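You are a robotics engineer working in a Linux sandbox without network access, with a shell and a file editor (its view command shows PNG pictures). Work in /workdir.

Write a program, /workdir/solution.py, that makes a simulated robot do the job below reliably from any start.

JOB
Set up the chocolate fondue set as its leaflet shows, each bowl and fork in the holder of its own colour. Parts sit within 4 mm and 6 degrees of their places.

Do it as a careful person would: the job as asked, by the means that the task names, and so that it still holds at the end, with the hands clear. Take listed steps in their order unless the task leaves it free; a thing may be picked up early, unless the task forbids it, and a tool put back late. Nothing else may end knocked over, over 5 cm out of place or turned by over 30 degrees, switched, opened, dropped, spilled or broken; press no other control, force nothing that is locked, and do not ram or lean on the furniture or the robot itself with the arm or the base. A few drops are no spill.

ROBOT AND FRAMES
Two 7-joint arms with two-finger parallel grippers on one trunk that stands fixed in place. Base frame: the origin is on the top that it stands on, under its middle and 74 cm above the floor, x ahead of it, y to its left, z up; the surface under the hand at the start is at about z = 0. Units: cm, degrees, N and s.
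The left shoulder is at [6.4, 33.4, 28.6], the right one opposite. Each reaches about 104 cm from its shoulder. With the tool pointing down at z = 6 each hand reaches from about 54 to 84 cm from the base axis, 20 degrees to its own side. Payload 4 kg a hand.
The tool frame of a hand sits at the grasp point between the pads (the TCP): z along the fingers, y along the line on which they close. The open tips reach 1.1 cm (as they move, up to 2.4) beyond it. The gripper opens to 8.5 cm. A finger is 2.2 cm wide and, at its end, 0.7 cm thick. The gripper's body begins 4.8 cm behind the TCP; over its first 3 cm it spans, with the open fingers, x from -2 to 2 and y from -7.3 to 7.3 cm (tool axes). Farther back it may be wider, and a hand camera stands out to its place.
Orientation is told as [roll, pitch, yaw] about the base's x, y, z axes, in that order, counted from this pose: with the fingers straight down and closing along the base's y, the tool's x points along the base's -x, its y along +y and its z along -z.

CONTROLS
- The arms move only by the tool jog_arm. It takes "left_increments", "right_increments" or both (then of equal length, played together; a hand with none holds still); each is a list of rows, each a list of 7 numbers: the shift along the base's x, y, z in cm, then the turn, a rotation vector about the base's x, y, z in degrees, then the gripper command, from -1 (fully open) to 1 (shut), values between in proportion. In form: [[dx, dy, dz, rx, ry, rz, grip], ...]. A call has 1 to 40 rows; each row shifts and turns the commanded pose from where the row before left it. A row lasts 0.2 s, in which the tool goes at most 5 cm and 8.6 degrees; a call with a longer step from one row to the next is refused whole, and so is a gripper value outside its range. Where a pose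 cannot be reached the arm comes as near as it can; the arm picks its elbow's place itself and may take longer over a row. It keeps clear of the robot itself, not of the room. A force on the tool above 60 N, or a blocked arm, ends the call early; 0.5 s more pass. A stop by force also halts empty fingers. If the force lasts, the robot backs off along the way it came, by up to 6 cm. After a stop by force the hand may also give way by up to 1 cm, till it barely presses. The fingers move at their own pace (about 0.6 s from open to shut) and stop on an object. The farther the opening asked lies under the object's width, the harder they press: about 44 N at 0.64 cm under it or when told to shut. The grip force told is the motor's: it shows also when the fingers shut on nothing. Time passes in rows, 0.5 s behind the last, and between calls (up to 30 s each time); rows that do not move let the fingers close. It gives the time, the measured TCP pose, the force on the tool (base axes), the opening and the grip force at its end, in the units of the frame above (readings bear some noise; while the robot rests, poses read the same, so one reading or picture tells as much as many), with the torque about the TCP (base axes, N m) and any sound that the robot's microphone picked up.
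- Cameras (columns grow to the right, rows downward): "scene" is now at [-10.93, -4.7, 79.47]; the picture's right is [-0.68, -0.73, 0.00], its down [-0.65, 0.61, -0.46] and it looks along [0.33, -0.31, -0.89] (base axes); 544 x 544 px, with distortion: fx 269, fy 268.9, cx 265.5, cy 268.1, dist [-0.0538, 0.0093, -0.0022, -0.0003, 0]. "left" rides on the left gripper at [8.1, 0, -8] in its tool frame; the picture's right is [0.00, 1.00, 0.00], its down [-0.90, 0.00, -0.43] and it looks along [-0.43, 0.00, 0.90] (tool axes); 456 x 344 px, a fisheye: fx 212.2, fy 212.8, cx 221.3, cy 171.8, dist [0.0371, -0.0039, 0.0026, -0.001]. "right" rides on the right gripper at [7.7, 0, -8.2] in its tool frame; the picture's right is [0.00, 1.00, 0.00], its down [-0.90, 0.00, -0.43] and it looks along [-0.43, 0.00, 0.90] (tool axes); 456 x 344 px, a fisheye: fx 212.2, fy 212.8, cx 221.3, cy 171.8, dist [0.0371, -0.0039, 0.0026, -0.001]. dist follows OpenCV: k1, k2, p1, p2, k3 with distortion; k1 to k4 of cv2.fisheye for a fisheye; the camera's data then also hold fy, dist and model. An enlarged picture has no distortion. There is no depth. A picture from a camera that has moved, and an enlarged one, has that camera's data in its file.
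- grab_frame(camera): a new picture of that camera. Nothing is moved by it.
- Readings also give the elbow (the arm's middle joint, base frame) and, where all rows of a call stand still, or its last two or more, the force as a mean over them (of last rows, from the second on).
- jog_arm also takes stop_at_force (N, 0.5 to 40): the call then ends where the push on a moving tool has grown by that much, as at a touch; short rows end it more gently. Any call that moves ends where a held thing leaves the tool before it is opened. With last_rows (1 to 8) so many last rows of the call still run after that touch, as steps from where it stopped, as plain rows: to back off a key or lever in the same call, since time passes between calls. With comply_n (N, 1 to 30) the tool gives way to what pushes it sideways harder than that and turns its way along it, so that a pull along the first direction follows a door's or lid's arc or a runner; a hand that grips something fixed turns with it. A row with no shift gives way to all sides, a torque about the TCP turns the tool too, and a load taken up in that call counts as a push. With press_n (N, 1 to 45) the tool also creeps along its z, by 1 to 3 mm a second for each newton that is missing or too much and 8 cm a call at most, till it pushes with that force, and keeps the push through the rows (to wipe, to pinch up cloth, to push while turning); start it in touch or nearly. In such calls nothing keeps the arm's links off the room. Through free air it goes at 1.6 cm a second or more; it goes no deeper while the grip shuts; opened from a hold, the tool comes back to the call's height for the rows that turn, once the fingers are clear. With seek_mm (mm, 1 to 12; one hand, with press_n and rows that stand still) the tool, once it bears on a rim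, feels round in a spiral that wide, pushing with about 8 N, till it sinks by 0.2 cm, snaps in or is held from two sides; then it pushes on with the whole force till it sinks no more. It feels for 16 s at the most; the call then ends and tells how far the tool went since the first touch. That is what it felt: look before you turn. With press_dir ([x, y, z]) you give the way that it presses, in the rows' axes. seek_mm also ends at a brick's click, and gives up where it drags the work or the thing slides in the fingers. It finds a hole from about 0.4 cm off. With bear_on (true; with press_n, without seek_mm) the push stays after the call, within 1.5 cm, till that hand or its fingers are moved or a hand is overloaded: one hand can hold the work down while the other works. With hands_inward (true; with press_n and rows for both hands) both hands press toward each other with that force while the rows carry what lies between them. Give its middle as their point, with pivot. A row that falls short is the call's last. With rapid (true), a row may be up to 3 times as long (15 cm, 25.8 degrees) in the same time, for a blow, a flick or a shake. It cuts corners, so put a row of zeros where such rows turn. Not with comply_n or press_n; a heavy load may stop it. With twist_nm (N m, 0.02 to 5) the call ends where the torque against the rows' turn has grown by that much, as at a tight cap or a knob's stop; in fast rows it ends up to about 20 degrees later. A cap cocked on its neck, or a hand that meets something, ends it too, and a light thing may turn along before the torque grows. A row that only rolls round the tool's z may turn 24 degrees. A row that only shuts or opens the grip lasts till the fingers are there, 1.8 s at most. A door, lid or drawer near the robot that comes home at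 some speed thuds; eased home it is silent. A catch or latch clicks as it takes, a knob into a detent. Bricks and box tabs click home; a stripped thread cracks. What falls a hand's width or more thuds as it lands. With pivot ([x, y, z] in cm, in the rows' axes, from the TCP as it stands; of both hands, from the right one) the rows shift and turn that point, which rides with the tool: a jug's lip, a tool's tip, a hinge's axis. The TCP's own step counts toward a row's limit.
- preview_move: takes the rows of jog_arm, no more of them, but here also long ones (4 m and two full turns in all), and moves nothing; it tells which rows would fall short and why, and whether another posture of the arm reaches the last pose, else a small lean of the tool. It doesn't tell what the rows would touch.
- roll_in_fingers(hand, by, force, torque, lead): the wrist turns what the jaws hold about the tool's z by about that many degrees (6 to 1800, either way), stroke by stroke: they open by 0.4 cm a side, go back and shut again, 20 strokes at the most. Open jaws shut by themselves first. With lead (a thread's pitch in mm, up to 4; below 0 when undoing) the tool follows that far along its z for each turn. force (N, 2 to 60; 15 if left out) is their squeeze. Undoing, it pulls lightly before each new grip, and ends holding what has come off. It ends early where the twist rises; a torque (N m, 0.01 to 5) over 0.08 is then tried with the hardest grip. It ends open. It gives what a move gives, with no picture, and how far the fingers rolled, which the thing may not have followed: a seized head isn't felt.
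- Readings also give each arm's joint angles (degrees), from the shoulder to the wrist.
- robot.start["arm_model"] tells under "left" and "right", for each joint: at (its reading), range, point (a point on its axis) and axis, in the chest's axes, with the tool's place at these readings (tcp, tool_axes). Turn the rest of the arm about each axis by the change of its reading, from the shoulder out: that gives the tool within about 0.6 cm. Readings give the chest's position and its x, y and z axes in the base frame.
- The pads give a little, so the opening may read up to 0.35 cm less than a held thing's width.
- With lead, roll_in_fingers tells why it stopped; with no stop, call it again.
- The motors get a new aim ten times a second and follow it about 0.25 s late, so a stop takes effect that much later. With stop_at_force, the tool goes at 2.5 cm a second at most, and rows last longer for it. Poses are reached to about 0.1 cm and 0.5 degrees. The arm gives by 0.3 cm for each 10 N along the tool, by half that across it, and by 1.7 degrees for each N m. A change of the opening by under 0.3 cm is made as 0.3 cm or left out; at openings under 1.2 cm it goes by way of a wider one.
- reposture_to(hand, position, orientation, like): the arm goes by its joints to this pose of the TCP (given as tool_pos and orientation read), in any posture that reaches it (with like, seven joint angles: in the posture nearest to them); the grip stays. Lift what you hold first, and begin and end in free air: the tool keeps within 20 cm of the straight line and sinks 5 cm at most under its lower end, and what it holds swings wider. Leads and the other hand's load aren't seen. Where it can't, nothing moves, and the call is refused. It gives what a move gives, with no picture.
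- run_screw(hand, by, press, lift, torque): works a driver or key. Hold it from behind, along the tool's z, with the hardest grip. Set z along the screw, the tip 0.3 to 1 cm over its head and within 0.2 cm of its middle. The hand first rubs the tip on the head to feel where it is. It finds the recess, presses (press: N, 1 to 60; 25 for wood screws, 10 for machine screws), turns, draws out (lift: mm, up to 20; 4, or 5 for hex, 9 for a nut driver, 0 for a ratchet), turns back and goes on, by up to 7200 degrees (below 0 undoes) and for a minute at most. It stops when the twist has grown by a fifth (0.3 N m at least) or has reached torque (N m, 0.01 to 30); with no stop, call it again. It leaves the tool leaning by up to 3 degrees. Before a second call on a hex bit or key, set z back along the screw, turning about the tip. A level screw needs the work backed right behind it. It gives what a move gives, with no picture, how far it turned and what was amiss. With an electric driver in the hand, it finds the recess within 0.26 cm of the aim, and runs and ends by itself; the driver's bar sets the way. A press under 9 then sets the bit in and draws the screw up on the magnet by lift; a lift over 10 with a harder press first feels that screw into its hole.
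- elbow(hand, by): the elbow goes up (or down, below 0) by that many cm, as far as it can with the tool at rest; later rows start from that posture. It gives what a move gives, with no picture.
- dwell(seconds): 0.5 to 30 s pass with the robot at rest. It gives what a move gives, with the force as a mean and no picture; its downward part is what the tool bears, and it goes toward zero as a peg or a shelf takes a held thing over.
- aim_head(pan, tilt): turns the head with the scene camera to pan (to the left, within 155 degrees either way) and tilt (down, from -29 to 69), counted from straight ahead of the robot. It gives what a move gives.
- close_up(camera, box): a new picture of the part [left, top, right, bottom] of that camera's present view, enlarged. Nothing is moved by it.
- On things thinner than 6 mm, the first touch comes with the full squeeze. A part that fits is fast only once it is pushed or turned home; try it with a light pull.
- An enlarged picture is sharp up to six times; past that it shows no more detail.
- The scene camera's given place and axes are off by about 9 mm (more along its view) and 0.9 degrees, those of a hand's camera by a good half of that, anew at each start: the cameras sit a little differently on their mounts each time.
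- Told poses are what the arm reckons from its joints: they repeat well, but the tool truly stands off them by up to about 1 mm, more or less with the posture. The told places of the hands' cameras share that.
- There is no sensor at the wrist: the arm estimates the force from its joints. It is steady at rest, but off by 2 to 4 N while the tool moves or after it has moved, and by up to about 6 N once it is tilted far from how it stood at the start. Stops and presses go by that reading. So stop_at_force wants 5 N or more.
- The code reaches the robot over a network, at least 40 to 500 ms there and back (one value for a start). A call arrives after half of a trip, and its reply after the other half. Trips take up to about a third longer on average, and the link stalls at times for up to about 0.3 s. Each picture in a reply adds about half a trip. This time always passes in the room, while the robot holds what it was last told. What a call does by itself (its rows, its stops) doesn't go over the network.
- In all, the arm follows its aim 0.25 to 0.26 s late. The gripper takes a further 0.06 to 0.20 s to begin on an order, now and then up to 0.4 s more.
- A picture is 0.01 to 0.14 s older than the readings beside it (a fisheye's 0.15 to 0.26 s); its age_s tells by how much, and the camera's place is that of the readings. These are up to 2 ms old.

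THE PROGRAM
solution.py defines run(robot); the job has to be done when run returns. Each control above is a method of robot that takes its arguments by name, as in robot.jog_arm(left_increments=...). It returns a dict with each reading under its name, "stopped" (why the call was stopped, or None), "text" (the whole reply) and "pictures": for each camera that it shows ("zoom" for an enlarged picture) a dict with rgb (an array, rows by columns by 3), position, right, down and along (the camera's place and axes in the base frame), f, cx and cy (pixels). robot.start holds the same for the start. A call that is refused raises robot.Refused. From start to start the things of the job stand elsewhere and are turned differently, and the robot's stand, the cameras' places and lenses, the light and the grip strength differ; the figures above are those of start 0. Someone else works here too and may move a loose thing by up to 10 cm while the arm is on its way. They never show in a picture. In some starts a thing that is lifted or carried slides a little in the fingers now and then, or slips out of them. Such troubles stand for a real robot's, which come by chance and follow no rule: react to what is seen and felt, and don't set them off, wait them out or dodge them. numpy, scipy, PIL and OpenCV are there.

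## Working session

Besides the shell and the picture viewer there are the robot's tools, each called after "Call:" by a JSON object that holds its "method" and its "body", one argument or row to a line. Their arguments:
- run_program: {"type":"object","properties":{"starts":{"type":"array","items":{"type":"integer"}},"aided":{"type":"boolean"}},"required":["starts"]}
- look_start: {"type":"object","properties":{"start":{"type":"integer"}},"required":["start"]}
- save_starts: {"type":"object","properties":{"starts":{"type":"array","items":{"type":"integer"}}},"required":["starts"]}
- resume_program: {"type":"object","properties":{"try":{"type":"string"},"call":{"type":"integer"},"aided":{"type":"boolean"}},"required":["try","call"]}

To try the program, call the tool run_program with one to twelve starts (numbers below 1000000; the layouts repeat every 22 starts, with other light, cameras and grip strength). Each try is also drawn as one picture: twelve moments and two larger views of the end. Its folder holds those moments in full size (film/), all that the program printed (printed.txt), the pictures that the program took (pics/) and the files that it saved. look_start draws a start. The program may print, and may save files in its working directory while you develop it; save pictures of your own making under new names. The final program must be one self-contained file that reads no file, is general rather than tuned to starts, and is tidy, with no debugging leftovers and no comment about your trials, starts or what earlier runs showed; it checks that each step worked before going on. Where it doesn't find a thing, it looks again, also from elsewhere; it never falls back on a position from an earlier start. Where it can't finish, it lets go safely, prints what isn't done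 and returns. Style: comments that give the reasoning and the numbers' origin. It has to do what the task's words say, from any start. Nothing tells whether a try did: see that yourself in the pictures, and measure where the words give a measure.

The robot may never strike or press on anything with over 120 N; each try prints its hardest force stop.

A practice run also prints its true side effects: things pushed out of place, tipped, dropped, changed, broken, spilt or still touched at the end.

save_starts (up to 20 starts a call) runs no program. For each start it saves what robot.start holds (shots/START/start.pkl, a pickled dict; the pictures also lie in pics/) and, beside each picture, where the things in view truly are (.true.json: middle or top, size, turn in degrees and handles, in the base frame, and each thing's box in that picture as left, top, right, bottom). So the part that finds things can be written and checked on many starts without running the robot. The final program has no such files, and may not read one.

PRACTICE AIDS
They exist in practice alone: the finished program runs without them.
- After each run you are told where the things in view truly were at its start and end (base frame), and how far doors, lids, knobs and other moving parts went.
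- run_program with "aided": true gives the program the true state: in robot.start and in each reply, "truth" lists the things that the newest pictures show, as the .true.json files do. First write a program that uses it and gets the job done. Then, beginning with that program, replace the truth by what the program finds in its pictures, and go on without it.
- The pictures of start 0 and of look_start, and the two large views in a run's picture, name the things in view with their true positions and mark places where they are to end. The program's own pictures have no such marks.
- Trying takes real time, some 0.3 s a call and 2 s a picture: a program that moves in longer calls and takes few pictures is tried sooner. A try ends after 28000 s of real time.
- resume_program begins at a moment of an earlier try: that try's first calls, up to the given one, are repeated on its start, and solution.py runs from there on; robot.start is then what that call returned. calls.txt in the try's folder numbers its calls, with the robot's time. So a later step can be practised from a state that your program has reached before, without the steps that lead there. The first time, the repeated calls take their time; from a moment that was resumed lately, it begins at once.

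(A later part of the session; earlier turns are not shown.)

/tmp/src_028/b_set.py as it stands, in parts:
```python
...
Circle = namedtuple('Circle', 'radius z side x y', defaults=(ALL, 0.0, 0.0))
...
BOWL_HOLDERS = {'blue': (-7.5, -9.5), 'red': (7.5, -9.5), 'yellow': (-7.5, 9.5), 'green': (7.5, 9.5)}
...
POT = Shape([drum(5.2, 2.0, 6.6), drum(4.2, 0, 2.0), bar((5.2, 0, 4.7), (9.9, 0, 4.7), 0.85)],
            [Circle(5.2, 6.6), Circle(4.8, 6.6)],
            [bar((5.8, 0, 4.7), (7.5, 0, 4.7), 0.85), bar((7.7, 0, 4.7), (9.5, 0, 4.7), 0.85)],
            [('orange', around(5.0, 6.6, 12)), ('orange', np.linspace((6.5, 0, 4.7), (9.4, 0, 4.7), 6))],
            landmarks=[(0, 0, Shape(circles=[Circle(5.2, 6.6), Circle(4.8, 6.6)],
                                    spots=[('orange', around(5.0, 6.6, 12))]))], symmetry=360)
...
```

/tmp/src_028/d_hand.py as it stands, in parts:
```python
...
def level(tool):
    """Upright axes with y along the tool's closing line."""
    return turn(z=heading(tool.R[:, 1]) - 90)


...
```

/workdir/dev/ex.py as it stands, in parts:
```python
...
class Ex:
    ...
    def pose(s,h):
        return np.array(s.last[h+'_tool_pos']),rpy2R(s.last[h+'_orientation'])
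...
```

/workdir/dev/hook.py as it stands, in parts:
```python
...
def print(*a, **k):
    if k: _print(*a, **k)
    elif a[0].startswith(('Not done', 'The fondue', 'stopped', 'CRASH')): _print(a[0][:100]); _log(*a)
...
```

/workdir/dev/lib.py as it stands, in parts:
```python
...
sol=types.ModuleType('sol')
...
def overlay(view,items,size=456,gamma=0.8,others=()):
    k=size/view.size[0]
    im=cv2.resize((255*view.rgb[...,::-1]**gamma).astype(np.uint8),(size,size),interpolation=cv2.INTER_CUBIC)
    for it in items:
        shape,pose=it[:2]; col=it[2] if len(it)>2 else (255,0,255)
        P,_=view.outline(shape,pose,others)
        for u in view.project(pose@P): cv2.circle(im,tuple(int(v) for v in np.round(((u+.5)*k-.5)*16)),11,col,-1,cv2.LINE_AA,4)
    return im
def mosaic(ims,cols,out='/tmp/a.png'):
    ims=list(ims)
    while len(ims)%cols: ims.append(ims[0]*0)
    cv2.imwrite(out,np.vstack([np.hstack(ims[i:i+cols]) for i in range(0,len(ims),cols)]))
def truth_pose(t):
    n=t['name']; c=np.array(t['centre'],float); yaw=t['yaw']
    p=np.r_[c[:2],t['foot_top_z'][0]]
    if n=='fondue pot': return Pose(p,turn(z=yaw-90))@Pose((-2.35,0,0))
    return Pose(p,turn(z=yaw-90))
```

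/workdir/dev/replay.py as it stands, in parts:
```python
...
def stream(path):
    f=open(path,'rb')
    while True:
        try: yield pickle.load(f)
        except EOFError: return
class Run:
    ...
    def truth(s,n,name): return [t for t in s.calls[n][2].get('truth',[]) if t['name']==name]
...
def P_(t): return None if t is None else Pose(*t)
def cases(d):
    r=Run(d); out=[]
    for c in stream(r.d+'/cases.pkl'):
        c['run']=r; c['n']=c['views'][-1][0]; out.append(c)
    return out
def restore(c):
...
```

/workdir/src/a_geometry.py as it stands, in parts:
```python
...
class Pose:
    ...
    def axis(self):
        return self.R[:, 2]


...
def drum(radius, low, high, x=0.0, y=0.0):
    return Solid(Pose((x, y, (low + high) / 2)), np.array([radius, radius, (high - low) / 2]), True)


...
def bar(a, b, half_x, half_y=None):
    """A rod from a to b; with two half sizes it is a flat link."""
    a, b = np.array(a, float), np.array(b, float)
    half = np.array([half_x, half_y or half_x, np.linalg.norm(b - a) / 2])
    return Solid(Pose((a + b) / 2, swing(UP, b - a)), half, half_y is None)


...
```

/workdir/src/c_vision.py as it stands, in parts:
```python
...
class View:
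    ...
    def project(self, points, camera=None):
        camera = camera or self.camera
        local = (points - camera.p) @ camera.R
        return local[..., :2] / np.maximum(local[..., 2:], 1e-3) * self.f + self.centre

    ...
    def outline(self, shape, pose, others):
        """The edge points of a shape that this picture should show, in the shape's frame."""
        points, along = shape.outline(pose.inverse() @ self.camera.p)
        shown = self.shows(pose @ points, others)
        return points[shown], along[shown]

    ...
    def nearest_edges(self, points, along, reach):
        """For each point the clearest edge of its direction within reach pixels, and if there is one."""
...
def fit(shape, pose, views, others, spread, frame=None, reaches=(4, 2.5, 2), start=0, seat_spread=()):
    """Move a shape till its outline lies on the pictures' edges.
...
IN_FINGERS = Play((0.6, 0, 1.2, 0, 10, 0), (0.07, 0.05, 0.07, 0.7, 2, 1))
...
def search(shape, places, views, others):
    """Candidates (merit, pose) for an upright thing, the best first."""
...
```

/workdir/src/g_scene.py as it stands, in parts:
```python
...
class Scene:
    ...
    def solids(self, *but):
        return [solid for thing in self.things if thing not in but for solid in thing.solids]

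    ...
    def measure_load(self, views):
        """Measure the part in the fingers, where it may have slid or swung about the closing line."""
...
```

Call:
{"method": "run_program", "body": {
  "starts": [20,21,22,48,49,50,51,52,53,54]
}}

```text
start 20: the program ran to its end; ended at 837 s after 408 calls; force stops 0; side effects: none; picture: runs/029_start20/film.png
truly, at the start (base frame, cm): fondue board middle [25.0, -41.5, 3.8], turned 90.0 degrees; burner cup middle [4.4, -46.8, 1.1], turned 36.0 degrees; tea light middle [43.5, -55.7, 0.8], turned -42.0 degrees; stand leg middle [14.5, -18.7, 4.6], turned 68.0 degrees; stand leg middle [16.4, -14.1, 4.6], turned 68.0 degrees; stand leg middle [18.3, -9.5, 4.6], turned 68.0 degrees; pot ring middle [22.7, -71.2, 0.9], turned 90.0 degrees; fondue pot middle [8.1, -66.2, 3.3], turned -2.0 degrees; fondue pot lid middle [37.9, -72.0, 1.8], turned -27.0 degrees; green dip bowl middle [29.9, -4.4, 1.6], turned -172.0 degrees; green fondue fork middle [11.1, -14.4, 8.5], turned 68.0 degrees; yellow dip bowl middle [39.5, -5.5, 1.6], turned -40.0 degrees; yellow fondue fork middle [12.9, -10.2, 8.5], turned 68.0 degrees; red dip bowl middle [45.1, -43.6, 1.6], turned 131.0 degrees; red fondue fork middle [14.6, -5.9, 8.5], turned 68.0 degrees; blue dip bowl middle [35.8, -17.2, 1.6], turned -76.0 degrees
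truly, at the end (base frame, cm): fondue board middle [25.0, -41.5, 3.8], turned 90.0 degrees; burner cup middle [25.0, -41.5, 2.7], turned 147.0 degrees; tea light middle [25.0, -41.4, 3.8], turned -41.0 degrees; stand leg middle [27.6, -37.0, 5.4], turned 70.0 degrees; stand leg middle [19.8, -41.5, 5.4], turned 50.0 degrees; stand leg middle [27.6, -46.0, 5.4], turned 41.0 degrees; pot ring middle [25.1, -41.4, 8.8], turned 90.0 degrees; fondue pot middle [27.5, -41.4, 12.4], turned 90.0 degrees; fondue pot lid middle [25.1, -41.3, 16.9], turned 4.0 degrees; green dip bowl middle [32.6, -32.0, 3.2], turned -101.0 degrees; green fondue fork middle [26.9, -30.8, 9.3], turned -1.0 degrees; yellow dip bowl middle [17.6, -32.0, 3.2], turned 32.0 degrees; yellow fondue fork middle [23.1, -29.9, 9.3], turned 11.0 degrees; red dip bowl middle [32.5, -51.0, 3.2], turned 124.0 degrees; red fondue fork middle [26.9, -53.1, 9.3], turned -8.0 degrees; blue dip bowl middle [17.5, -51.1, 3.2], turned -139.0 degrees
The fondue set is set up.

start 21: the program ran to its end; ended at 691 s after 394 calls; force stops 0; side effects: none; picture: runs/029_start21/film.png
truly, at the start (base frame, cm): fondue board middle [25.3, -40.5, 3.8], turned 90.0 degrees; burner cup middle [17.2, -59.0, 1.1], turned -162.0 degrees; tea light middle [42.2, -39.3, 0.8], turned 72.0 degrees; stand leg middle [13.9, -21.3, 4.6], turned 89.0 degrees; stand leg middle [14.1, -16.3, 4.6], turned 89.0 degrees; stand leg middle [14.2, -11.3, 4.6], turned 89.0 degrees; pot ring middle [21.6, -72.3, 0.9], turned 90.0 degrees; fondue pot middle [6.6, -52.7, 3.3], turned 0.0 degrees; fondue pot lid middle [36.0, -67.5, 1.8], turned 82.0 degrees; green dip bowl middle [41.4, -16.9, 1.6], turned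 -101.0 degrees; green fondue fork middle [9.3, -18.5, 8.5], turned 89.0 degrees; yellow dip bowl middle [25.3, -19.7, 1.6], turned -11.0 degrees; yellow fondue fork middle [9.4, -13.9, 8.5], turned 89.0 degrees; red dip bowl middle [22.5, -4.7, 1.6], turned -43.0 degrees; red fondue fork middle [9.5, -9.3, 8.5], turned 89.0 degrees; blue dip bowl middle [35.7, -3.3, 1.6], turned 76.0 degrees
truly, at the end (base frame, cm): fondue board middle [25.3, -40.5, 3.8], turned 90.0 degrees; burner cup middle [25.3, -40.5, 2.7], turned -149.0 degrees; tea light middle [25.3, -40.5, 3.8], turned 51.0 degrees; stand leg middle [27.8, -36.0, 5.4], turned 70.0 degrees; stand leg middle [20.0, -40.5, 5.4], turned 50.0 degrees; stand leg middle [27.9, -45.0, 5.4], turned 41.0 degrees; pot ring middle [25.3, -40.5, 8.8], turned 91.0 degrees; fondue pot middle [27.8, -40.5, 12.4], turned 91.0 degrees; fondue pot lid middle [25.3, -40.5, 16.9], turned 110.0 degrees; green dip bowl middle [32.8, -31.0, 3.2], turned -118.0 degrees; green fondue fork middle [27.3, -29.7, 9.3], turned 22.0 degrees; yellow dip bowl middle [17.8, -31.1, 3.2], turned -29.0 degrees; yellow fondue fork middle [23.2, -28.9, 9.3], turned 22.0 degrees; red dip bowl middle [32.8, -50.1, 3.2], turned -100.0 degrees; red fondue fork middle [27.2, -52.1, 9.3], turned -17.0 degrees; blue dip bowl middle [17.7, -50.1, 3.2], turned 29.0 degrees
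The fondue set is set up.

start 22: the program ran to its end; ended at 741 s after 411 calls; force stops 0; side effects: none; picture: runs/029_start22/film.png
truly, at the start (base frame, cm): fondue board middle [23.8, -40.6, 3.8], turned 93.0 degrees; burner cup middle [4.6, -45.6, 1.1], turned 67.0 degrees; tea light middle [41.6, -47.3, 0.8], turned 64.0 degrees; stand leg middle [19.3, -21.0, 4.6], turned 90.0 degrees; stand leg middle [19.3, -16.0, 4.6], turned 90.0 degrees; stand leg middle [19.3, -11.0, 4.6], turned 90.0 degrees; pot ring middle [22.8, -72.9, 0.9], turned 89.0 degrees; fondue pot middle [8.5, -65.2, 3.3], turned -16.0 degrees; fondue pot lid middle [37.9, -62.5, 1.8], turned -77.0 degrees; green dip bowl middle [35.2, -7.9, 1.6], turned 144.0 degrees; green fondue fork middle [14.6, -18.3, 8.5], turned 90.0 degrees; yellow dip bowl middle [42.2, -36.5, 1.6], turned -42.0 degrees; yellow fondue fork middle [14.6, -13.7, 8.5], turned 90.0 degrees; red dip bowl middle [39.3, -17.7, 1.6], turned 55.0 degrees; red fondue fork middle [14.5, -9.1, 8.5], turned 90.0 degrees; blue dip bowl middle [1.6, -14.4, 1.6], turned 84.0 degrees
truly, at the end (base frame, cm): fondue board middle [23.8, -40.6, 3.8], turned 93.0 degrees; burner cup middle [23.9, -40.6, 2.7], turned 174.0 degrees; tea light middle [23.9, -40.6, 3.8], turned 61.0 degrees; stand leg middle [26.2, -36.0, 5.4], turned 73.0 degrees; stand leg middle [18.6, -40.9, 5.4], turned 54.0 degrees; stand leg middle [26.7, -45.0, 5.4], turned 73.0 degrees; pot ring middle [23.9, -40.6, 8.8], turned 93.0 degrees; fondue pot middle [26.4, -40.5, 12.4], turned 94.0 degrees; fondue pot lid middle [24.0, -40.6, 16.9], turned -64.0 degrees; green dip bowl middle [30.9, -30.7, 3.2], turned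 -146.0 degrees; green fondue fork middle [24.9, -29.1, 9.4], turned 41.0 degrees; yellow dip bowl middle [15.9, -31.6, 3.2], turned -27.0 degrees; yellow fondue fork middle [21.1, -29.2, 9.3], turned 30.0 degrees; red dip bowl middle [31.9, -49.8, 3.2], turned 4.0 degrees; red fondue fork middle [26.4, -51.3, 9.3], turned -10.0 degrees; blue dip bowl middle [16.8, -50.6, 3.2], turned -143.0 degrees
The fondue set is set up.

start 48: the program ran to its end; ended at 805 s after 413 calls; force stops 0; side effects: none; picture: runs/029_start48/film.png
truly, at the start (base frame, cm): fondue board middle [25.0, -31.5, 3.8], turned 90.0 degrees; burner cup middle [40.4, -38.5, 1.1], turned -22.0 degrees; tea light middle [25.6, -49.9, 0.8], turned 80.0 degrees; stand leg middle [19.2, -9.4, 4.6], turned 80.0 degrees; stand leg middle [20.1, -4.5, 4.6], turned 80.0 degrees; stand leg middle [20.9, 0.4, 4.6], turned 80.0 degrees; pot ring middle [22.7, -61.2, 0.9], turned 90.0 degrees; fondue pot middle [8.4, -57.0, 3.3], turned -3.0 degrees; fondue pot lid middle [38.1, -56.5, 1.8], turned 104.0 degrees; green dip bowl middle [34.9, -4.1, 1.6], turned 60.0 degrees; green fondue fork middle [15.0, -5.9, 8.5], turned 80.0 degrees; yellow dip bowl middle [41.9, -20.3, 1.6], turned 49.0 degrees; yellow fondue fork middle [15.8, -1.4, 8.5], turned 80.0 degrees; red dip bowl middle [32.0, 6.3, 1.6], turned 11.0 degrees; red fondue fork middle [16.6, 3.1, 8.5], turned 80.0 degrees; blue dip bowl middle [5.1, -21.0, 1.6], turned 72.0 degrees
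truly, at the end (base frame, cm): fondue board middle [25.0, -31.5, 3.8], turned 90.0 degrees; burner cup middle [25.1, -31.5, 2.7], turned -31.0 degrees; tea light middle [25.0, -31.5, 3.8], turned 127.0 degrees; stand leg middle [27.6, -27.0, 5.4], turned 100.0 degrees; stand leg middle [19.8, -31.5, 5.4], turned 100.0 degrees; stand leg middle [27.6, -36.0, 5.4], turned 60.0 degrees; pot ring middle [24.9, -31.4, 8.8], turned -150.0 degrees; fondue pot middle [27.4, -31.3, 12.4], turned 90.0 degrees; fondue pot lid middle [25.1, -31.3, 16.9], turned 144.0 degrees; green dip bowl middle [32.5, -22.0, 3.2], turned 35.0 degrees; green fondue fork middle [27.2, -20.6, 9.3], turned 42.0 degrees; yellow dip bowl middle [17.5, -21.9, 3.2], turned 57.0 degrees; yellow fondue fork middle [22.9, -20.0, 9.4], turned 51.0 degrees; red dip bowl middle [32.6, -41.0, 3.2], turned 55.0 degrees; red fondue fork middle [26.9, -42.3, 9.3], turned -5.0 degrees; blue dip bowl middle [17.5, -41.1, 3.2], turned -47.0 degrees
burner cup: stopped in row 6 (right hand): the held thing left the tool; the commanded pose is now the measured one
The fondue set is set up.

start 49: the program ran to its end; ended at 687 s after 400 calls; force stops 0; side effects: none; picture: runs/029_start49/film.png
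truly, at the start (base frame, cm): fondue board middle [25.0, -31.5, 3.8], turned 90.0 degrees; burner cup middle [32.3, -50.2, 1.1], turned 88.0 degrees; tea light middle [23.5, -48.8, 0.8], turned 117.0 degrees; stand leg middle [17.0, -7.8, 4.6], turned 85.0 degrees; stand leg middle [17.5, -2.8, 4.6], turned 85.0 degrees; stand leg middle [17.9, 2.2, 4.6], turned 85.0 degrees; pot ring middle [20.9, -61.4, 0.9], turned 90.0 degrees; fondue pot middle [7.1, -55.1, 3.3], turned -3.0 degrees; fondue pot lid middle [39.4, -65.3, 1.8], turned 169.0 degrees; green dip bowl middle [6.7, -23.6, 1.6], turned 107.0 degrees; green fondue fork middle [12.5, -4.6, 8.5], turned 85.0 degrees; yellow dip bowl middle [41.0, -24.4, 1.6], turned -18.0 degrees; yellow fondue fork middle [13.0, 0.0, 8.5], turned 85.0 degrees; red dip bowl middle [33.2, -9.3, 1.6], turned -83.0 degrees; red fondue fork middle [13.4, 4.5, 8.5], turned 85.0 degrees; blue dip bowl middle [29.4, 1.5, 1.6], turned -136.0 degrees
truly, at the end (base frame, cm): fondue board middle [25.0, -31.5, 3.8], turned 90.0 degrees; burner cup middle [25.0, -31.5, 2.7], turned 122.0 degrees; tea light middle [24.9, -31.4, 3.8], turned 175.0 degrees; stand leg middle [27.6, -27.0, 5.4], turned 99.0 degrees; stand leg middle [19.8, -31.5, 5.4], turned 99.0 degrees; stand leg middle [27.6, -36.0, 5.4], turned 93.0 degrees; pot ring middle [24.9, -31.5, 8.8], turned 90.0 degrees; fondue pot middle [27.5, -31.3, 12.4], turned 90.0 degrees; fondue pot lid middle [25.1, -31.3, 16.9], turned -148.0 degrees; green dip bowl middle [32.6, -22.0, 3.2], turned 88.0 degrees; green fondue fork middle [26.6, -20.0, 9.3], turned 30.0 degrees; yellow dip bowl middle [17.5, -21.9, 3.2], turned -1.0 degrees; yellow fondue fork middle [23.2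, -20.1, 9.4], turned 50.0 degrees; red dip bowl middle [32.6, -41.0, 3.2], turned -138.0 degrees; red fondue fork middle [26.8, -42.9, 9.4], turned -9.0 degrees; blue dip bowl middle [17.5, -41.1, 3.2], turned 174.0 degrees
pot ring: it is not where it was
The fondue set is set up.

start 50: the program ran to its end; ended at 845 s after 413 calls; force stops 0; side effects: none; picture: runs/029_start50/film.png
truly, at the start (base frame, cm): fondue board middle [25.0, -41.5, 3.8], turned 90.0 degrees; burner cup middle [5.6, -49.6, 1.1], turned -61.0 degrees; tea light middle [40.0, -39.5, 0.8], turned 26.0 degrees; stand leg middle [16.4, -17.4, 4.6], turned 87.0 degrees; stand leg middle [16.7, -12.4, 4.6], turned 87.0 degrees; stand leg middle [16.9, -7.4, 4.6], turned 87.0 degrees; pot ring middle [23.7, -68.5, 0.9], turned 104.0 degrees; fondue pot middle [7.6, -65.5, 3.3], turned -178.0 degrees; fondue pot lid middle [40.5, -64.6, 1.8], turned 165.0 degrees; green dip bowl middle [38.6, -22.6, 1.6], turned 134.0 degrees; green fondue fork middle [11.8, -14.5, 8.5], turned 87.0 degrees; yellow dip bowl middle [32.1, -12.8, 1.6], turned 65.0 degrees; yellow fondue fork middle [12.0, -9.9, 8.5], turned 87.0 degrees; red dip bowl middle [29.5, -21.6, 1.6], turned 32.0 degrees; red fondue fork middle [12.3, -5.3, 8.5], turned 87.0 degrees; blue dip bowl middle [36.9, -3.8, 1.6], turned 129.0 degrees
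truly, at the end (base frame, cm): fondue board middle [25.0, -41.5, 3.8], turned 90.0 degrees; burner cup middle [25.1, -41.5, 2.7], turned -22.0 degrees; tea light middle [25.1, -41.5, 3.8], turned 4.0 degrees; stand leg middle [27.6, -37.0, 5.4], turned 69.0 degrees; stand leg middle [19.8, -41.5, 5.4], turned 64.0 degrees; stand leg middle [27.6, -46.0, 5.4], turned 44.0 degrees; pot ring middle [25.0, -41.4, 8.8], turned 90.0 degrees; fondue pot middle [27.6, -41.4, 12.4], turned 91.0 degrees; fondue pot lid middle [25.2, -41.3, 16.9], turned -171.0 degrees; green dip bowl middle [32.5, -32.0, 3.2], turned 122.0 degrees; green fondue fork middle [26.8, -30.2, 9.4], turned 24.0 degrees; yellow dip bowl middle [17.5, -32.0, 3.2], turned 69.0 degrees; yellow fondue fork middle [23.3, -30.6, 9.4], turned 25.0 degrees; red dip bowl middle [32.5, -51.1, 3.2], turned -27.0 degrees; red fondue fork middle [27.0, -52.4, 9.4], turned -16.0 degrees; blue dip bowl middle [17.5, -51.1, 3.2], turned 81.0 degrees
lid: it is not where it was
The fondue set is set up.

start 51: the program ran to its end; ended at 750 s after 397 calls; force stops 0; side effects: none; picture: runs/029_start51/film.png
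truly, at the start (base frame, cm): fondue board middle [25.0, -46.5, 3.8], turned 90.0 degrees; burner cup middle [6.3, -53.2, 1.1], turned 15.0 degrees; tea light middle [40.6, -68.3, 0.8], turned 105.0 degrees; stand leg middle [27.5, -21.3, 4.6], turned 74.0 degrees; stand leg middle [28.9, -16.5, 4.6], turned 74.0 degrees; stand leg middle [30.2, -11.7, 4.6], turned 74.0 degrees; pot ring middle [23.8, -76.3, 0.9], turned 93.0 degrees; fondue pot middle [8.5, -71.2, 3.3], turned 13.0 degrees; fondue pot lid middle [39.6, -79.9, 1.8], turned 125.0 degrees; green dip bowl middle [40.9, -28.1, 1.6], turned -61.0 degrees; green fondue fork middle [23.7, -17.4, 8.5], turned 74.0 degrees; yellow dip bowl middle [41.1, -8.9, 1.6], turned -15.0 degrees; yellow fondue fork middle [24.9, -13.0, 8.5], turned 74.0 degrees; red dip bowl middle [41.8, -44.9, 1.6], turned -32.0 degrees; red fondue fork middle [26.2, -8.6, 8.5], turned 74.0 degrees; blue dip bowl middle [39.9, -18.0, 1.6], turned -29.0 degrees
truly, at the end (base frame, cm): fondue board middle [25.0, -46.5, 3.8], turned 90.0 degrees; tea light middle [25.0, -46.6, 3.8], turned 115.0 degrees; stand leg middle [27.6, -42.0, 5.4], turned 58.0 degrees; stand leg middle [19.8, -46.5, 5.4], turned 40.0 degrees; stand leg middle [27.6, -51.0, 5.4], turned 30.0 degrees; pot ring middle [25.0, -46.5, 8.8], turned 90.0 degrees; fondue pot middle [27.7, -46.4, 12.4], turned 90.0 degrees; fondue pot lid middle [25.3, -46.3, 16.9], turned 142.0 degrees; green dip bowl middle [32.6, -37.0, 3.2], turned -60.0 degrees; green fondue fork middle [26.7, -35.0, 9.4], turned 28.0 degrees; yellow dip bowl middle [17.5, -36.9, 3.2], turned 59.0 degrees; yellow fondue fork middle [23.2, -35.6, 9.3], turned 19.0 degrees; red dip bowl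 middle [32.5, -56.1, 3.2], turned -39.0 degrees; red fondue fork middle [26.7, -58.1, 9.3], turned -35.0 degrees; blue dip bowl middle [17.5, -56.0, 3.2], turned 171.0 degrees; blue fondue fork middle [22.7, -57.6, 9.4], turned -17.0 degrees
The fondue set is set up.

start 52: the program ran to its end; ended at 719 s after 394 calls; force stops 0; side effects: none; picture: runs/029_start52/film.png
truly, at the start (base frame, cm): fondue board middle [24.3, -31.2, 3.8], turned 88.0 degrees; burner cup middle [26.1, -49.8, 1.1], turned -44.0 degrees; tea light middle [41.9, -37.6, 0.8], turned 63.0 degrees; stand leg middle [16.9, -10.6, 4.6], turned 84.0 degrees; stand leg middle [17.5, -5.6, 4.6], turned 84.0 degrees; stand leg middle [18.0, -0.6, 4.6], turned 84.0 degrees; pot ring middle [21.0, -62.5, 0.9], turned 86.0 degrees; fondue pot middle [7.3, -55.6, 3.3], turned 1.0 degrees; fondue pot lid middle [37.9, -55.5, 1.8], turned 11.0 degrees; green dip bowl middle [37.7, 5.4, 1.6], turned -134.0 degrees; green fondue fork middle [12.5, -7.4, 8.5], turned 84.0 degrees; yellow dip bowl middle [37.0, -3.5, 1.6], turned -163.0 degrees; yellow fondue fork middle [13.0, -2.8, 8.5], turned 84.0 degrees; red dip bowl middle [41.6, -15.0, 1.6], turned -72.0 degrees; red fondue fork middle [13.5, 1.8, 8.5], turned 84.0 degrees; blue dip bowl middle [28.1, 3.8, 1.6], turned 13.0 degrees
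truly, at the end (base frame, cm): fondue board middle [24.3, -31.2, 3.8], turned 88.0 degrees; burner cup middle [24.3, -31.2, 2.7], turned -5.0 degrees; tea light middle [24.4, -31.1, 3.8], turned 80.0 degrees; stand leg middle [27.0, -26.8, 5.4], turned 99.0 degrees; stand leg middle [19.1, -31.0, 5.4], turned 99.0 degrees; stand leg middle [26.7, -35.7, 5.4], turned 59.0 degrees; pot ring middle [24.3, -31.1, 8.8], turned -152.0 degrees; fondue pot middle [26.7, -31.1, 12.4], turned 89.0 degrees; fondue pot lid middle [24.3, -31.1, 16.9], turned 55.0 degrees; green dip bowl middle [32.1, -21.9, 3.2], turned -47.0 degrees; green fondue fork middle [26.3, -19.8, 9.4], turned 40.0 degrees; yellow dip bowl middle [17.1, -21.4, 3.2], turned -152.0 degrees; yellow fondue fork middle [22.5, -19.7, 9.4], turned 50.0 degrees; red dip bowl middle [31.5, -40.9, 3.2], turned -120.0 degrees; red fondue fork middle [25.7, -42.8, 9.3], turned -10.0 degrees; blue dip bowl middle [16.4, -40.5, 3.2], turned -26.0 degrees
The fondue set is set up.

start 53: the program ran to its end; ended at 739 s after 391 calls; force stops 0; side effects: none; picture: runs/029_start53/film.png
truly, at the start (base frame, cm): fondue board middle [27.0, -41.7, 3.8], turned 90.0 degrees; burner cup middle [5.1, -43.7, 1.1], turned 64.0 degrees; tea light middle [43.1, -33.2, 0.8], turned -81.0 degrees; stand leg middle [21.0, -21.9, 4.6], turned 93.0 degrees; stand leg middle [20.8, -16.9, 4.6], turned 93.0 degrees; stand leg middle [20.5, -11.9, 4.6], turned 93.0 degrees; pot ring middle [22.7, -71.2, 0.9], turned 90.0 degrees; fondue pot middle [8.3, -63.4, 3.3], turned 7.0 degrees; fondue pot lid middle [38.1, -79.0, 1.8], turned 147.0 degrees; green dip bowl middle [42.0, -22.2, 1.6],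 turned -165.0 degrees; green fondue fork middle [16.1, -19.4, 8.5], turned 93.0 degrees; yellow dip bowl middle [32.2, -18.1, 1.6], turned 66.0 degrees; yellow fondue fork middle [15.9, -14.8, 8.5], turned 93.0 degrees; red dip bowl middle [25.1, -2.5, 1.6], turned -92.0 degrees; red fondue fork middle [15.7, -10.2, 8.5], turned 93.0 degrees; blue dip bowl middle [35.7, -2.8, 1.6], turned -106.0 degrees
truly, at the end (base frame, cm): fondue board middle [27.0, -41.7, 3.8], turned 90.0 degrees; tea light middle [27.1, -41.7, 3.8], turned -115.0 degrees; stand leg middle [29.5, -37.2, 5.4], turned 81.0 degrees; stand leg middle [21.7, -41.7, 5.4], turned 51.0 degrees; stand leg middle [29.6, -46.1, 5.4], turned 41.0 degrees; pot ring middle [27.0, -41.7, 8.8], turned 90.0 degrees; fondue pot middle [29.6, -41.7, 12.4], turned 90.0 degrees; fondue pot lid middle [27.2, -41.6, 16.9], turned -174.0 degrees; green dip bowl middle [34.5, -32.2, 3.2], turned -171.0 degrees; green fondue fork middle [29.1, -30.7, 9.3], turned 51.0 degrees; yellow dip bowl middle [19.5, -32.2, 3.2], turned 62.0 degrees; yellow fondue fork middle [24.6, -30.6, 9.4], turned 40.0 degrees; red dip bowl middle [34.5, -51.2, 3.2], turned -115.0 degrees; red fondue fork middle [29.0, -52.6, 9.4], turned -11.0 degrees; blue dip bowl middle [19.5, -51.3, 3.2], turned -160.0 degrees; blue fondue fork middle [25.3, -52.6, 9.4], turned -33.0 degrees
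The fondue set is set up.

start 54: the program ran to its end; ended at 700 s after 400 calls; force stops 0; side effects: none; picture: runs/029_start54/film.png
truly, at the start (base frame, cm): fondue board middle [25.3, -40.7, 3.8], turned 92.0 degrees; burner cup middle [38.6, -61.5, 1.1], turned 43.0 degrees; tea light middle [41.3, -51.2, 0.8], turned -10.0 degrees; stand leg middle [12.3, -19.7, 4.6], turned 90.0 degrees; stand leg middle [12.3, -14.7, 4.6], turned 90.0 degrees; stand leg middle [12.4, -9.7, 4.6], turned 90.0 degrees; pot ring middle [22.3, -68.4, 0.9], turned 81.0 degrees; fondue pot middle [7.2, -68.1, 3.3], turned 5.0 degrees; fondue pot lid middle [37.0, -72.5, 1.8], turned 173.0 degrees; green dip bowl middle [29.0, -2.0, 1.6], turned 169.0 degrees; green fondue fork middle [7.6, -17.0, 8.5], turned 90.0 degrees; yellow dip bowl middle [39.4, -13.0, 1.6], turned -102.0 degrees; yellow fondue fork middle [7.6, -12.4, 8.5], turned 90.0 degrees; red dip bowl middle [8.1, -47.4, 1.6], turned 97.0 degrees; red fondue fork middle [7.6, -7.8, 8.5], turned 90.0 degrees; blue dip bowl middle [26.3, -19.3, 1.6], turned -101.0 degrees
truly, at the end (base frame, cm): fondue board middle [25.3, -40.7, 3.8], turned 92.0 degrees; burner cup middle [25.3, -40.7, 2.7], turned 21.0 degrees; tea light middle [25.3, -40.7, 3.8], turned -10.0 degrees; stand leg middle [27.7, -36.1, 5.4], turned 70.0 degrees; stand leg middle [20.1, -40.8, 5.4], turned 41.0 degrees; stand leg middle [28.0, -45.1, 5.4], turned 40.0 degrees; pot ring middle [25.3, -40.7, 8.8], turned 91.0 degrees; fondue pot middle [27.8, -40.6, 12.4], turned 91.0 degrees; fondue pot lid middle [25.3, -40.6, 16.9], turned -149.0 degrees; green dip bowl middle [32.6, -30.9, 3.2], turned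 -116.0 degrees; green fondue fork middle [27.0, -29.8, 9.3], turned 21.0 degrees; yellow dip bowl middle [17.6, -31.4, 3.2], turned -110.0 degrees; yellow fondue fork middle [22.7, -29.5, 9.4], turned 22.0 degrees; red dip bowl middle [33.0, -49.9, 3.2], turned 141.0 degrees; red fondue fork middle [27.4, -52.2, 9.3], turned -11.0 degrees; blue dip bowl middle [18.0, -50.4, 3.2], turned -169.0 degrees
The fondue set is set up.
```

```bash
cd /workdir; cat > /tmp/st.py <<'E'
import sys;sys.path.insert(0,'/workdir/dev')
from replay import *
def vec(l): return np.array([float(x) for x in re.search(r'vs truth \[(.*?)\]',l)[1].split()])
for d in sorted(glob.glob('/workdir/runs/%s_*'%sys.argv[1])):
    L=open(d+'/log.txt').read().split('\n'); out=[]
    calls=list(stream(d+'/rec.pkl')); T={}
    for c in calls[-40:]:
        for t in c[2].get('truth',[]): T[t['name']]=t
    if 'fondue pot lid' not in T: continue
    b=truth_pose(T['fondue board'])
    for name,tn in ('pot','fondue pot'),('lid','fondue pot lid'):
        e=[i for i,l in enumerate(L) if l.startswith('  PUT %s t='%name)]
        if not e: continue
        s=max(i for i,l in enumerate(L[:e[0]]) if l.startswith('  load'))
        ld=vec(L[s]); bd=vec(L[s+1]); aft=[l for l in L[s:e[0]] if l.startswith('  measure')][-2:]
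        out.append('%s hand-board %s after %s true %s'%(name,(ld-bd)[:2],(vec(aft[1])-vec(aft[0]))[:2],(truth_pose(T[tn]).p-b.p)[:2]))
    print(d[-2:],'ring',(truth_pose(T['pot ring']).p-b.p)[:2] if 'pot ring' in T else '',*out)
E
python3 /tmp/st.py 028 | sed 's/  */ /g'; grep -A22 '^== pot #' runs/028_start45/log.txt | cut -c1-200
```

```text
34 ring [0. 0.1] pot hand-board [-0.13 0. ] after [-0.1 0.09] true [0.25 0.12] lid hand-board [ 0.07 -0.05] after [ 0.01 -0.06] true [0.2 0.2]
35 ring [0. 0.] pot hand-board [-0.03 -0.04] after [-0.06 0. ] true [ 0.16 -0.06] lid hand-board [ 0.06 -0.08] after [ 0.01 -0.06] true [0.2 0. ]
36 ring [0.1 0. ] pot hand-board [-0.22 -0.02] after [-0.13 0.05] true [0.15 0.1 ] lid hand-board [0.04 0. ] after [-0.02 -0.05] true [0. 0.2]
37 ring [-0.1 0.1] pot hand-board [ 0.11 -0.12] after [ 0.08 -0.06] true [-0.03 0.07] lid hand-board [ 0.13 -0.03] after [ 0.16 -0.03] true [-0.2 0.1]
38 ring [0. 0.] pot hand-board [-0.16 -0.06] after [-0.13 0.06] true [0.25 0. ] lid hand-board [-0.02 -0.08] after [-0.05 -0.04] true [0.2 0.1]
39 ring [ 0. -0.1] pot hand-board [-0.14 0.05] after [-0.11 0.05] true [ 0.25 -0.1 ] lid hand-board [0.02 0.04] after [0.03 0. ] true [ 0. -0.1]
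40 ring [0. 0.] pot hand-board [-0.11 -0.03] after [-0.09 -0.08] true [0.25 0. ] lid hand-board [ 0.03 -0.02] after [0.02 0.05] true [ 0.1 -0.1]
41 ring [0. 0.] pot hand-board [-0.17 -0.1 ] after [-0.17 -0.07] true [0.05 0.12] lid hand-board [ 0.04 -0.1 ] after [ 0.02 -0.04] true [0. 0.1]
44 ring [ 0. -0.1] pot hand-board [-0.11 0.07] after [-0.09 0.04] true [-0.05 -0.12] lid hand-board [-0.06 -0.01] after [-0.01 0.02] true [-0.1 -0.1]
45 ring [0.1 0. ] pot hand-board [-0.13 -0.09] after [-0.06 0.02] true [0.25 0.08] lid hand-board [ 0.07 -0.06] after [-0.01 0.01] true [0.3 0.1]
46 ring [0. 0.] pot hand-board [-0.23 0.05] after [-0.09 0.09] true [0.05 0.04] lid hand-board [-0.05 0.06] after [0.01 0. ] true [0. 0.1]
47 ring [-0.1 0. ] pot hand-board [-0.08 0.1 ] after [-0.06 0.05] true [0.05 0.04] lid hand-board [ 0.06 -0.01] after [0.04 0. ] true [0. 0.1]
== pot #245 [  7.19 -62.9   -0.  ] tilt 0.0 cost 0.1 polar [ 31.42 -78.92   6.53 -20.95] lean 5 slant 5 w 0.6 way [0. 0. 1.] cpu 0.5
    route top 14 n 25 cpu 0.0
    #246 jog 12 rows t=436 [ 31.94 -54.22  12.6 ] F [0.6, 1.4, -2.4] w 2.37 q [-27  23  18 118 -10  46   5] 
    #247 jog 12 rows t=439 [ 12.07 -63.82  13.51] F [0.4, 1.2, 1.4] w 2.37 q [-53  21  35 122 -18  47   0] 
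  measure pot 0.95 [  7.18 -62.9   -0.01] tilt 0.0 vs truth [ 0.07  0.05 -0.01] tilt 0 foot 0.0 yaw -0
    #250 jog 1 rows t=442 [ 12.09 -63.84  13.49] F [0.5, 1.2, 1.2] w 2.37 q [-53  21  35 122 -18  47   0] 
    #251 jog 15 rows t=446 [ 12.06 -63.82   6.42] F [-1.4, 0.8, -1.5] w 2.37 q [-60  30  29 126 -28  35   9] 
  measure pot 0.90 [  7.16 -62.93  -0.03] tilt 0.0 vs truth [ 0.07  0.02 -0.03] tilt 0 foot 0.0 yaw 0
  measure pot 0.94 [  7.16 -62.89  -0.04] tilt 0.1 vs truth [ 0.07  0.05 -0.04] tilt 0 foot 0.0 yaw -0
    #254 jog 1 rows t=449 [ 12.06 -63.83   6.46] F [-1.7, 1.3, -0.7] w 0.51 q [-59  30  29 126 -28  35   9] 
    #255 jog 3 rows t=450 [ 12.04 -63.88   9.14] F [-0.1, 1.0, -4.7] w 0.51 q [-57  27  32 125 -24  40   6] 
    route top 20 n 20 cpu 0.1
    #256 jog 27 rows t=456 [ 26.87 -37.21  19.63] F [-1.2, 0.5, -4.4] w 0.51 q [ -8   0   4 130   0  55   1] 
  load 0.91 held [0.35 4.9  6.63] [ 0.41 -0.74 -0.16] slid [-0.1  -0.03  0.17] vs truth [-0.14 -0.06 -0.19] tilt 1 foot 12.9 yaw 1 cpu 0.2
  measure board 0.77 [ 25.68 -42.07  -0.09] tilt 0.1 vs truth [-0.01  0.03 -0.09] tilt 0 foot 0.0 yaw -0
  hover errors [0.11 3.95 1.22 0.18]
    #260 jog 3 rows t=460 [ 26.96 -37.27  17.15] F [-0.6, 1.2, -2.4] w 0.51 q [ -8   2   4 134   0  48   0] 
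    #261 jog 8 rows t=463 [ 26.97 -37.27  15.55] F [-1.3, 3.1, 3.1] w 0.51 q [ -8   5   4 135   0  44   0] 
    #262 jog 1 rows t=464 [ 26.94 -37.27  15.57] F [-1.6, 2.3, -0.2] w 1.47 q [ -8   5   4 135   0  44   0] 
    #263 jog 6 rows t=466 [ 26.95 -37.24  22.32] F [-1.6, 1.7, -2.9] w 1.47 q [ -8  -4   4 127   1  61  -1] 
  measure board 0.88 [ 25.66 -42.09  -0.07] tilt 0.1 vs truth [-0.03  0.   -0.07] tilt 0 foot 0.0 yaw -0
  measure pot 0.95 [ 25.87 -42.01   9.13] tilt 0.3 vs truth [-0.09  0.02  0.04] tilt 0 foot 9.1 yaw 0
  SEAT pot True [0.15 0.1  0.35 0.6 ]
```

```bash
cd /workdir && cat > /tmp/bias.py <<'E'
import re,glob,sys,numpy as np,collections
np.set_printoptions(precision=2,suppress=True)
def vec(l):
    m=re.search(r'vs truth \[(.*?)\]',l); return m and np.array([float(x) for x in m[1].split()])
R=collections.defaultdict(list)
for pat in sys.argv[1:]:
  for d in sorted(glob.glob('/workdir/runs/%s_*'%pat)):
    L=open(d+'/log.txt').read().split('\n')
    for i,l in enumerate(L):
        if l.startswith('=='): name=l[3:l.index('#')].split()[-1]; name='leg' if name.isdigit() else name
        if l.startswith('  load') and L[i+1].startswith('  measure board') and vec(l) is not None and vec(L[i+1]) is not None:
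            e=vec(l)-vec(L[i+1])
            if np.abs(e).max()<1: R[name].append(e)
for k,v in R.items(): v=np.array(v); print(k,len(v),'mean',v.mean(0),'sd',v.std(0),'max xy %.2f'%np.hypot(v[:,0],v[:,1]).max())
E
python3 /tmp/bias.py 023 026 028
cat > /tmp/pr.py <<'E'
import sys;sys.path.insert(0,'/workdir/dev')
from replay import *
import lib
CS=[]
for d in sorted(glob.glob('/workdir/runs/02[68]_*')):
    for c in cases(d.split('/')[-1]):
        if c['name']=='pot' and c['kind']=='measure_load':
            T=c['run'].truth(c['n'],'fondue pot')
            if T: CS.append((restore(c),T[0],P_(c['held'])))
for ro,ri in (5.2,4.8),(5.15,4.8),(5.15,4.75),(5.12,4.8),(5.2,4.75),(5.1,4.75):
    POT.circles=[Circle(ro,6.6),Circle(ri,6.6)]; E=[];S=[]
    for (j,t,V),T,h in CS:
        j.held=h; S.append(j.measure_load(V)); E.append(t.pose@np.array([2.35,0,3.3])-T['centre'])
    print(ro,ri,'share %.2f'%np.mean(S),np.mean(E,0),np.std(E,0),flush=True)
(j,t,V),T,h=CS[3]; POT.circles=[Circle(5.2,6.6),Circle(4.8,6.6)]; j.held=h; j.measure_load(V)
mosaic([overlay(V[0],[(POT,t.pose)],900)],1)
E
python3 /tmp/pr.py
```

```text
cup 30 mean [-0.05  0.02 -0.03] sd [0.05 0.05 0.03] max xy 0.17
light 30 mean [-0.03  0.    0.03] sd [0.05 0.03 0.03] max xy 0.14
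leg 118 mean [-0.06  0.01  0.02] sd [0.08 0.08 0.09] max xy 0.36
ring 28 mean [-0.    0.01 -0.02] sd [0.04 0.06 0.03] max xy 0.13
bowl 115 mean [-0.05  0.01 -0.06] sd [0.07 0.07 0.04] max xy 0.24
pot 28 mean [-0.11 -0.02  0.04] sd [0.1  0.06 0.08] max xy 0.33
lid 28 mean [ 0.04 -0.02  0.1 ] sd [0.04 0.04 0.05] max xy 0.13
fork 171 mean [-0.01  0.   -0.04] sd [0.06 0.05 0.06] max xy 0.18
5.2 4.8 share 0.84 [-0.1  -0.01 -0.06] [0.07 0.05 0.07]
5.15 4.8 share 0.83 [-0.1  -0.01 -0.07] [0.07 0.05 0.08]
5.15 4.75 share 0.84 [-0.07 -0.02 -0.04] [0.08 0.05 0.06]
5.12 4.8 share 0.77 [-0.09 -0.01 -0.08] [0.07 0.05 0.07]
5.2 4.75 share 0.81 [-0.09 -0.01 -0.05] [0.08 0.05 0.07]
5.1 4.75 share 0.81 [-0.07 -0.02 -0.06] [0.08 0.05 0.06]
```

View /tmp/a.png

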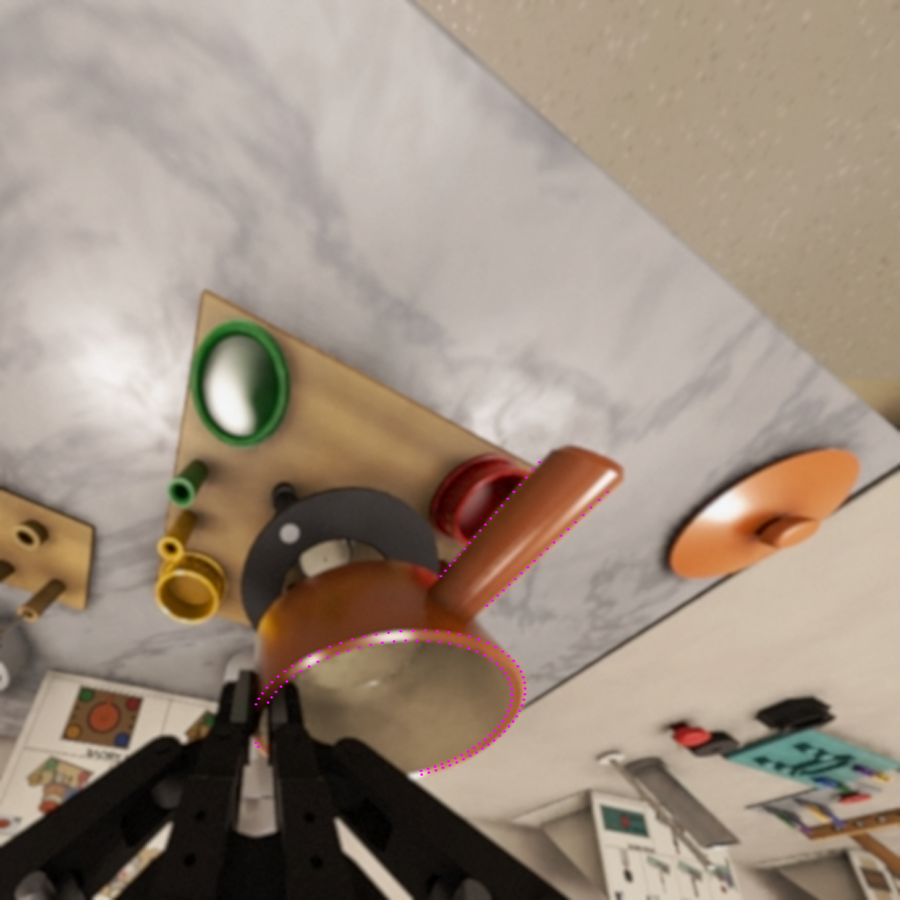

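```bash
cd /workdir && cat > /tmp/pg.py <<'E'
import sys;sys.path.insert(0,'/workdir/dev')
from replay import *
from scipy.optimize import least_squares
# residuals of the edges at the true pose (table and seat), by feature
rows=[]
for d in sorted(glob.glob('/workdir/runs/02[68]_*')):
    for c in cases(d.split('/')[-1]):
        if c['name']=='pot' and c['kind'] in('measure',) and len(c['views'])<=2:
            T=c['run'].truth(c['n'],'fondue pot')
            if not T: continue
            j,t,V=restore(c); p=truth_pose(T[0])
            if len(V)==2 or p.p[2]>5: rows.append((V,p,j.solids(t)))
print(len(rows))
def shape(ro,ri,z,hz,hr):
    s=copy(POT); s.circles=[Circle(ro,z),Circle(ri,z)]; s.rods=[bar((5.8,0,hz),(7.5,0,hz),hr),bar((7.7,0,hz),(9.5,0,hz),hr)]
    s.solids=[drum(ro,2,z),drum(4.2,0,2),bar((5.2,0,hz),(9.9,0,hz),hr)]; return s
base=[5.2,4.8,6.6,4.7,0.85]
def ev(q):
    s=shape(*q); S=[];E=[];R=[]
    for V,p,o in rows:
        now,share=fit(s,p,V,o,(1,1,0.002,0.002,0.002,5),reaches=(3,2,2)); S.append(share); E.append(now.p-p.p)
        for v in V:
            P,A=v.outline(s,now,o); f,n,g=v.nearest_edges(now@P,A@now.R.T,2.5); R+=list(np.minimum(np.abs(((v.project(now@P)-f)*n).sum(1)[g]),1.5)**2)
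    return 'share %.3f rms %.3f'%(np.mean(S),np.mean(R)**.5),np.mean(E,0)
print(base,*ev(base))
for i,dl in [(0,.05),(1,.05),(2,.1),(3,.1),(4,.05)]:
    for sg in (-1,1):
        q=list(base); q[i]+=sg*dl; print(np.round(q,2),*ev(q),flush=True)
E
python3 /tmp/pg.py
```

```text
42
[5.2, 4.8, 6.6, 4.7, 0.85] share 0.883 rms 0.563 [-0.02  0.03 -0.  ]
[5.15 4.8  6.6  4.7  0.85] share 0.812 rms 0.679 [-0.01  0.02  0.  ]
[5.25 4.8  6.6  4.7  0.85] share 0.749 rms 0.774 [-0.03  0.03 -0.  ]
[5.2  4.75 6.6  4.7  0.85] share 0.781 rms 0.734 [-0.02  0.01  0.  ]
[5.2  4.85 6.6  4.7  0.85] share 0.763 rms 0.777 [-0.02  0.03 -0.  ]
[5.2  4.8  6.5  4.7  0.85] share 0.798 rms 0.692 [-0.03  0.03  0.  ]
[5.2  4.8  6.7  4.7  0.85] share 0.720 rms 0.796 [-0.    0.02 -0.  ]
[5.2  4.8  6.6  4.6  0.85] share 0.888 rms 0.551 [-0.02  0.03 -0.  ]
[5.2  4.8  6.6  4.8  0.85] share 0.864 rms 0.583 [-0.02  0.03 -0.  ]
[5.2 4.8 6.6 4.7 0.8] share 0.833 rms 0.639 [-0.02  0.03 -0.  ]
[5.2 4.8 6.6 4.7 0.9] share 0.861 rms 0.612 [-0.02  0.03 -0.  ]
```

```bash
cd /workdir && cat > /tmp/pr.py <<'E'
import sys;sys.path.insert(0,'/workdir/dev')
from replay import *
import lib
CS=[]
for d in sorted(glob.glob('/workdir/runs/02[368]_*')):
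    for c in cases(d.split('/')[-1]):
        if c['name']=='pot' and c['kind']=='measure_load':
            T=c['run'].truth(c['n'],'fondue pot')
            if T: CS.append((restore(c),T[0],P_(c['held'])))
print(CS[0][1])
def go(tag):
    E=[];S=[];A=[];TT=[]
    for (j,t,V),T,h in CS:
        j.held=h; S.append(j.measure_load(V)); L=level(V[0].tool); E.append((t.pose@np.array([2.35,0,3.3])-T['centre'])@L); A.append(np.degrees(t.pose.axis@L)[:2]); TT.append(T['tilt'])
    print(tag,'share %.2f'%np.mean(S),np.mean(E,0),np.std(E,0),'axis',np.mean(A,0),np.std(A,0),'true tilt %.1f'%np.mean(TT),flush=True)
go('base')
def handle(hz,hr): POT.rods=[bar((5.8,0,hz),(7.5,0,hz),hr),bar((7.7,0,hz),(9.5,0,hz),hr)]; POT.solids[2]=bar((5.2,0,hz),(9.9,0,hz),hr)
handle(4.62,0.85); go('hz4.62')
handle(4.55,0.85); go('hz4.55')
handle(4.62,0.85)
P0=IN_FINGERS
sol.IN_FINGERS=P0._replace(spread=(0.3,0.3,0.3,2,3,2)); go('loose')
sol.IN_FINGERS=P0._replace(spread=(0.02,0.05,0.02,0.7,2,1)); go('tight')
E
python3 /tmp/pr.py
```

```text
{'name': 'fondue pot', 'centre': [28.3, -40.5, 16.5], 'size': [10.4, 15.1, 6.6], 'yaw': 93.0, 'tilt': 0, 'foot_top_z': [13.2, 19.9]}
base share 0.84 [ 0.07  0.03 -0.06] [0.09 0.06 0.07] axis [-0.38  0.15] [0.44 0.54] true tilt 0.7
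hz4.62 share 0.85 [ 0.07  0.03 -0.06] [0.08 0.06 0.06] axis [-0.36  0.17] [0.41 0.57] true tilt 0.7
hz4.55 share 0.86 [ 0.07  0.03 -0.06] [0.08 0.06 0.06] axis [-0.33  0.17] [0.47 0.59] true tilt 0.7
loose share 0.86 [ 0.05  0.01 -0.02] [0.08 0.09 0.1 ] axis [-0.3   0.24] [0.5  0.71] true tilt 0.7
tight share 0.86 [ 0.08  0.02 -0.06] [0.08 0.06 0.06] axis [-0.47  0.17] [0.37 0.62] true tilt 0.7
```

```bash
cd /workdir && cat > /tmp/st2.py <<'E'
import sys;sys.path.insert(0,'/workdir/dev')
from replay import *
import collections
R=collections.defaultdict(list)
for pat in sys.argv[1:]:
  for d in sorted(glob.glob('/workdir/runs/%s_*'%pat)):
    calls=list(stream(d+'/rec.pkl')); T={}
    for c in calls:
        for t in c[2].get('truth',[]): T[t['name']]=t
    if T['fondue pot lid']['centre'][2]<16: continue
    b=truth_pose(T['fondue board']); last={}
    for c in stream(d+'/cases.pkl'):
        if c['kind']=='measure_load': last[c['name']]=P_(c['views'][0][3])
    for n,tn,xy in [('pot','fondue pot',(0,0)),('lid','fondue pot lid',(0,0)),('pot ring','pot ring',(0,0)),('tea light','tea light',(0,0)),('burner cup','burner cup',(0,0))]+[(k+' bowl',k+' dip bowl',v) for k,v in BOWL_HOLDERS.items()]:
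        R[n].append(((truth_pose(T[tn]).p-b@np.array([*xy,0]))@level(last[n]))[:2])
for k,v in R.items(): v=np.array(v); print(k,len(v),'mean',v.mean(0),'sd',v.std(0),'max %.2f'%np.hypot(*v.T).max(),'max debiased %.2f'%np.hypot(*(v-v.mean(0)).T).max())
E
python3 /tmp/st2.py 023 026 028
```

```text
pot 28 mean [-0.1  -0.06] sd [0.14 0.08] max 0.35 max debiased 0.40
lid 28 mean [-0.03 -0.09] sd [0.12 0.11] max 0.36 max debiased 0.29
pot ring 28 mean [-0.   -0.01] sd [0.07 0.05] max 0.14 max debiased 0.15
tea light 28 mean [-0.04 -0.02] sd [0.08 0.06] max 0.22 max debiased 0.18
burner cup 28 mean [-0.04 -0.04] sd [0.05 0.05] max 0.14 max debiased 0.13
blue bowl 28 mean [-0.06  0.01] sd [0.06 0.06] max 0.17 max debiased 0.16
red bowl 28 mean [-0.06 -0.04] sd [0.06 0.07] max 0.20 max debiased 0.17
yellow bowl 28 mean [-0.04 -0.01] sd [0.08 0.08] max 0.20 max debiased 0.23
green bowl 28 mean [-0.06 -0.02] sd [0.05 0.06] max 0.22 max debiased 0.18
```

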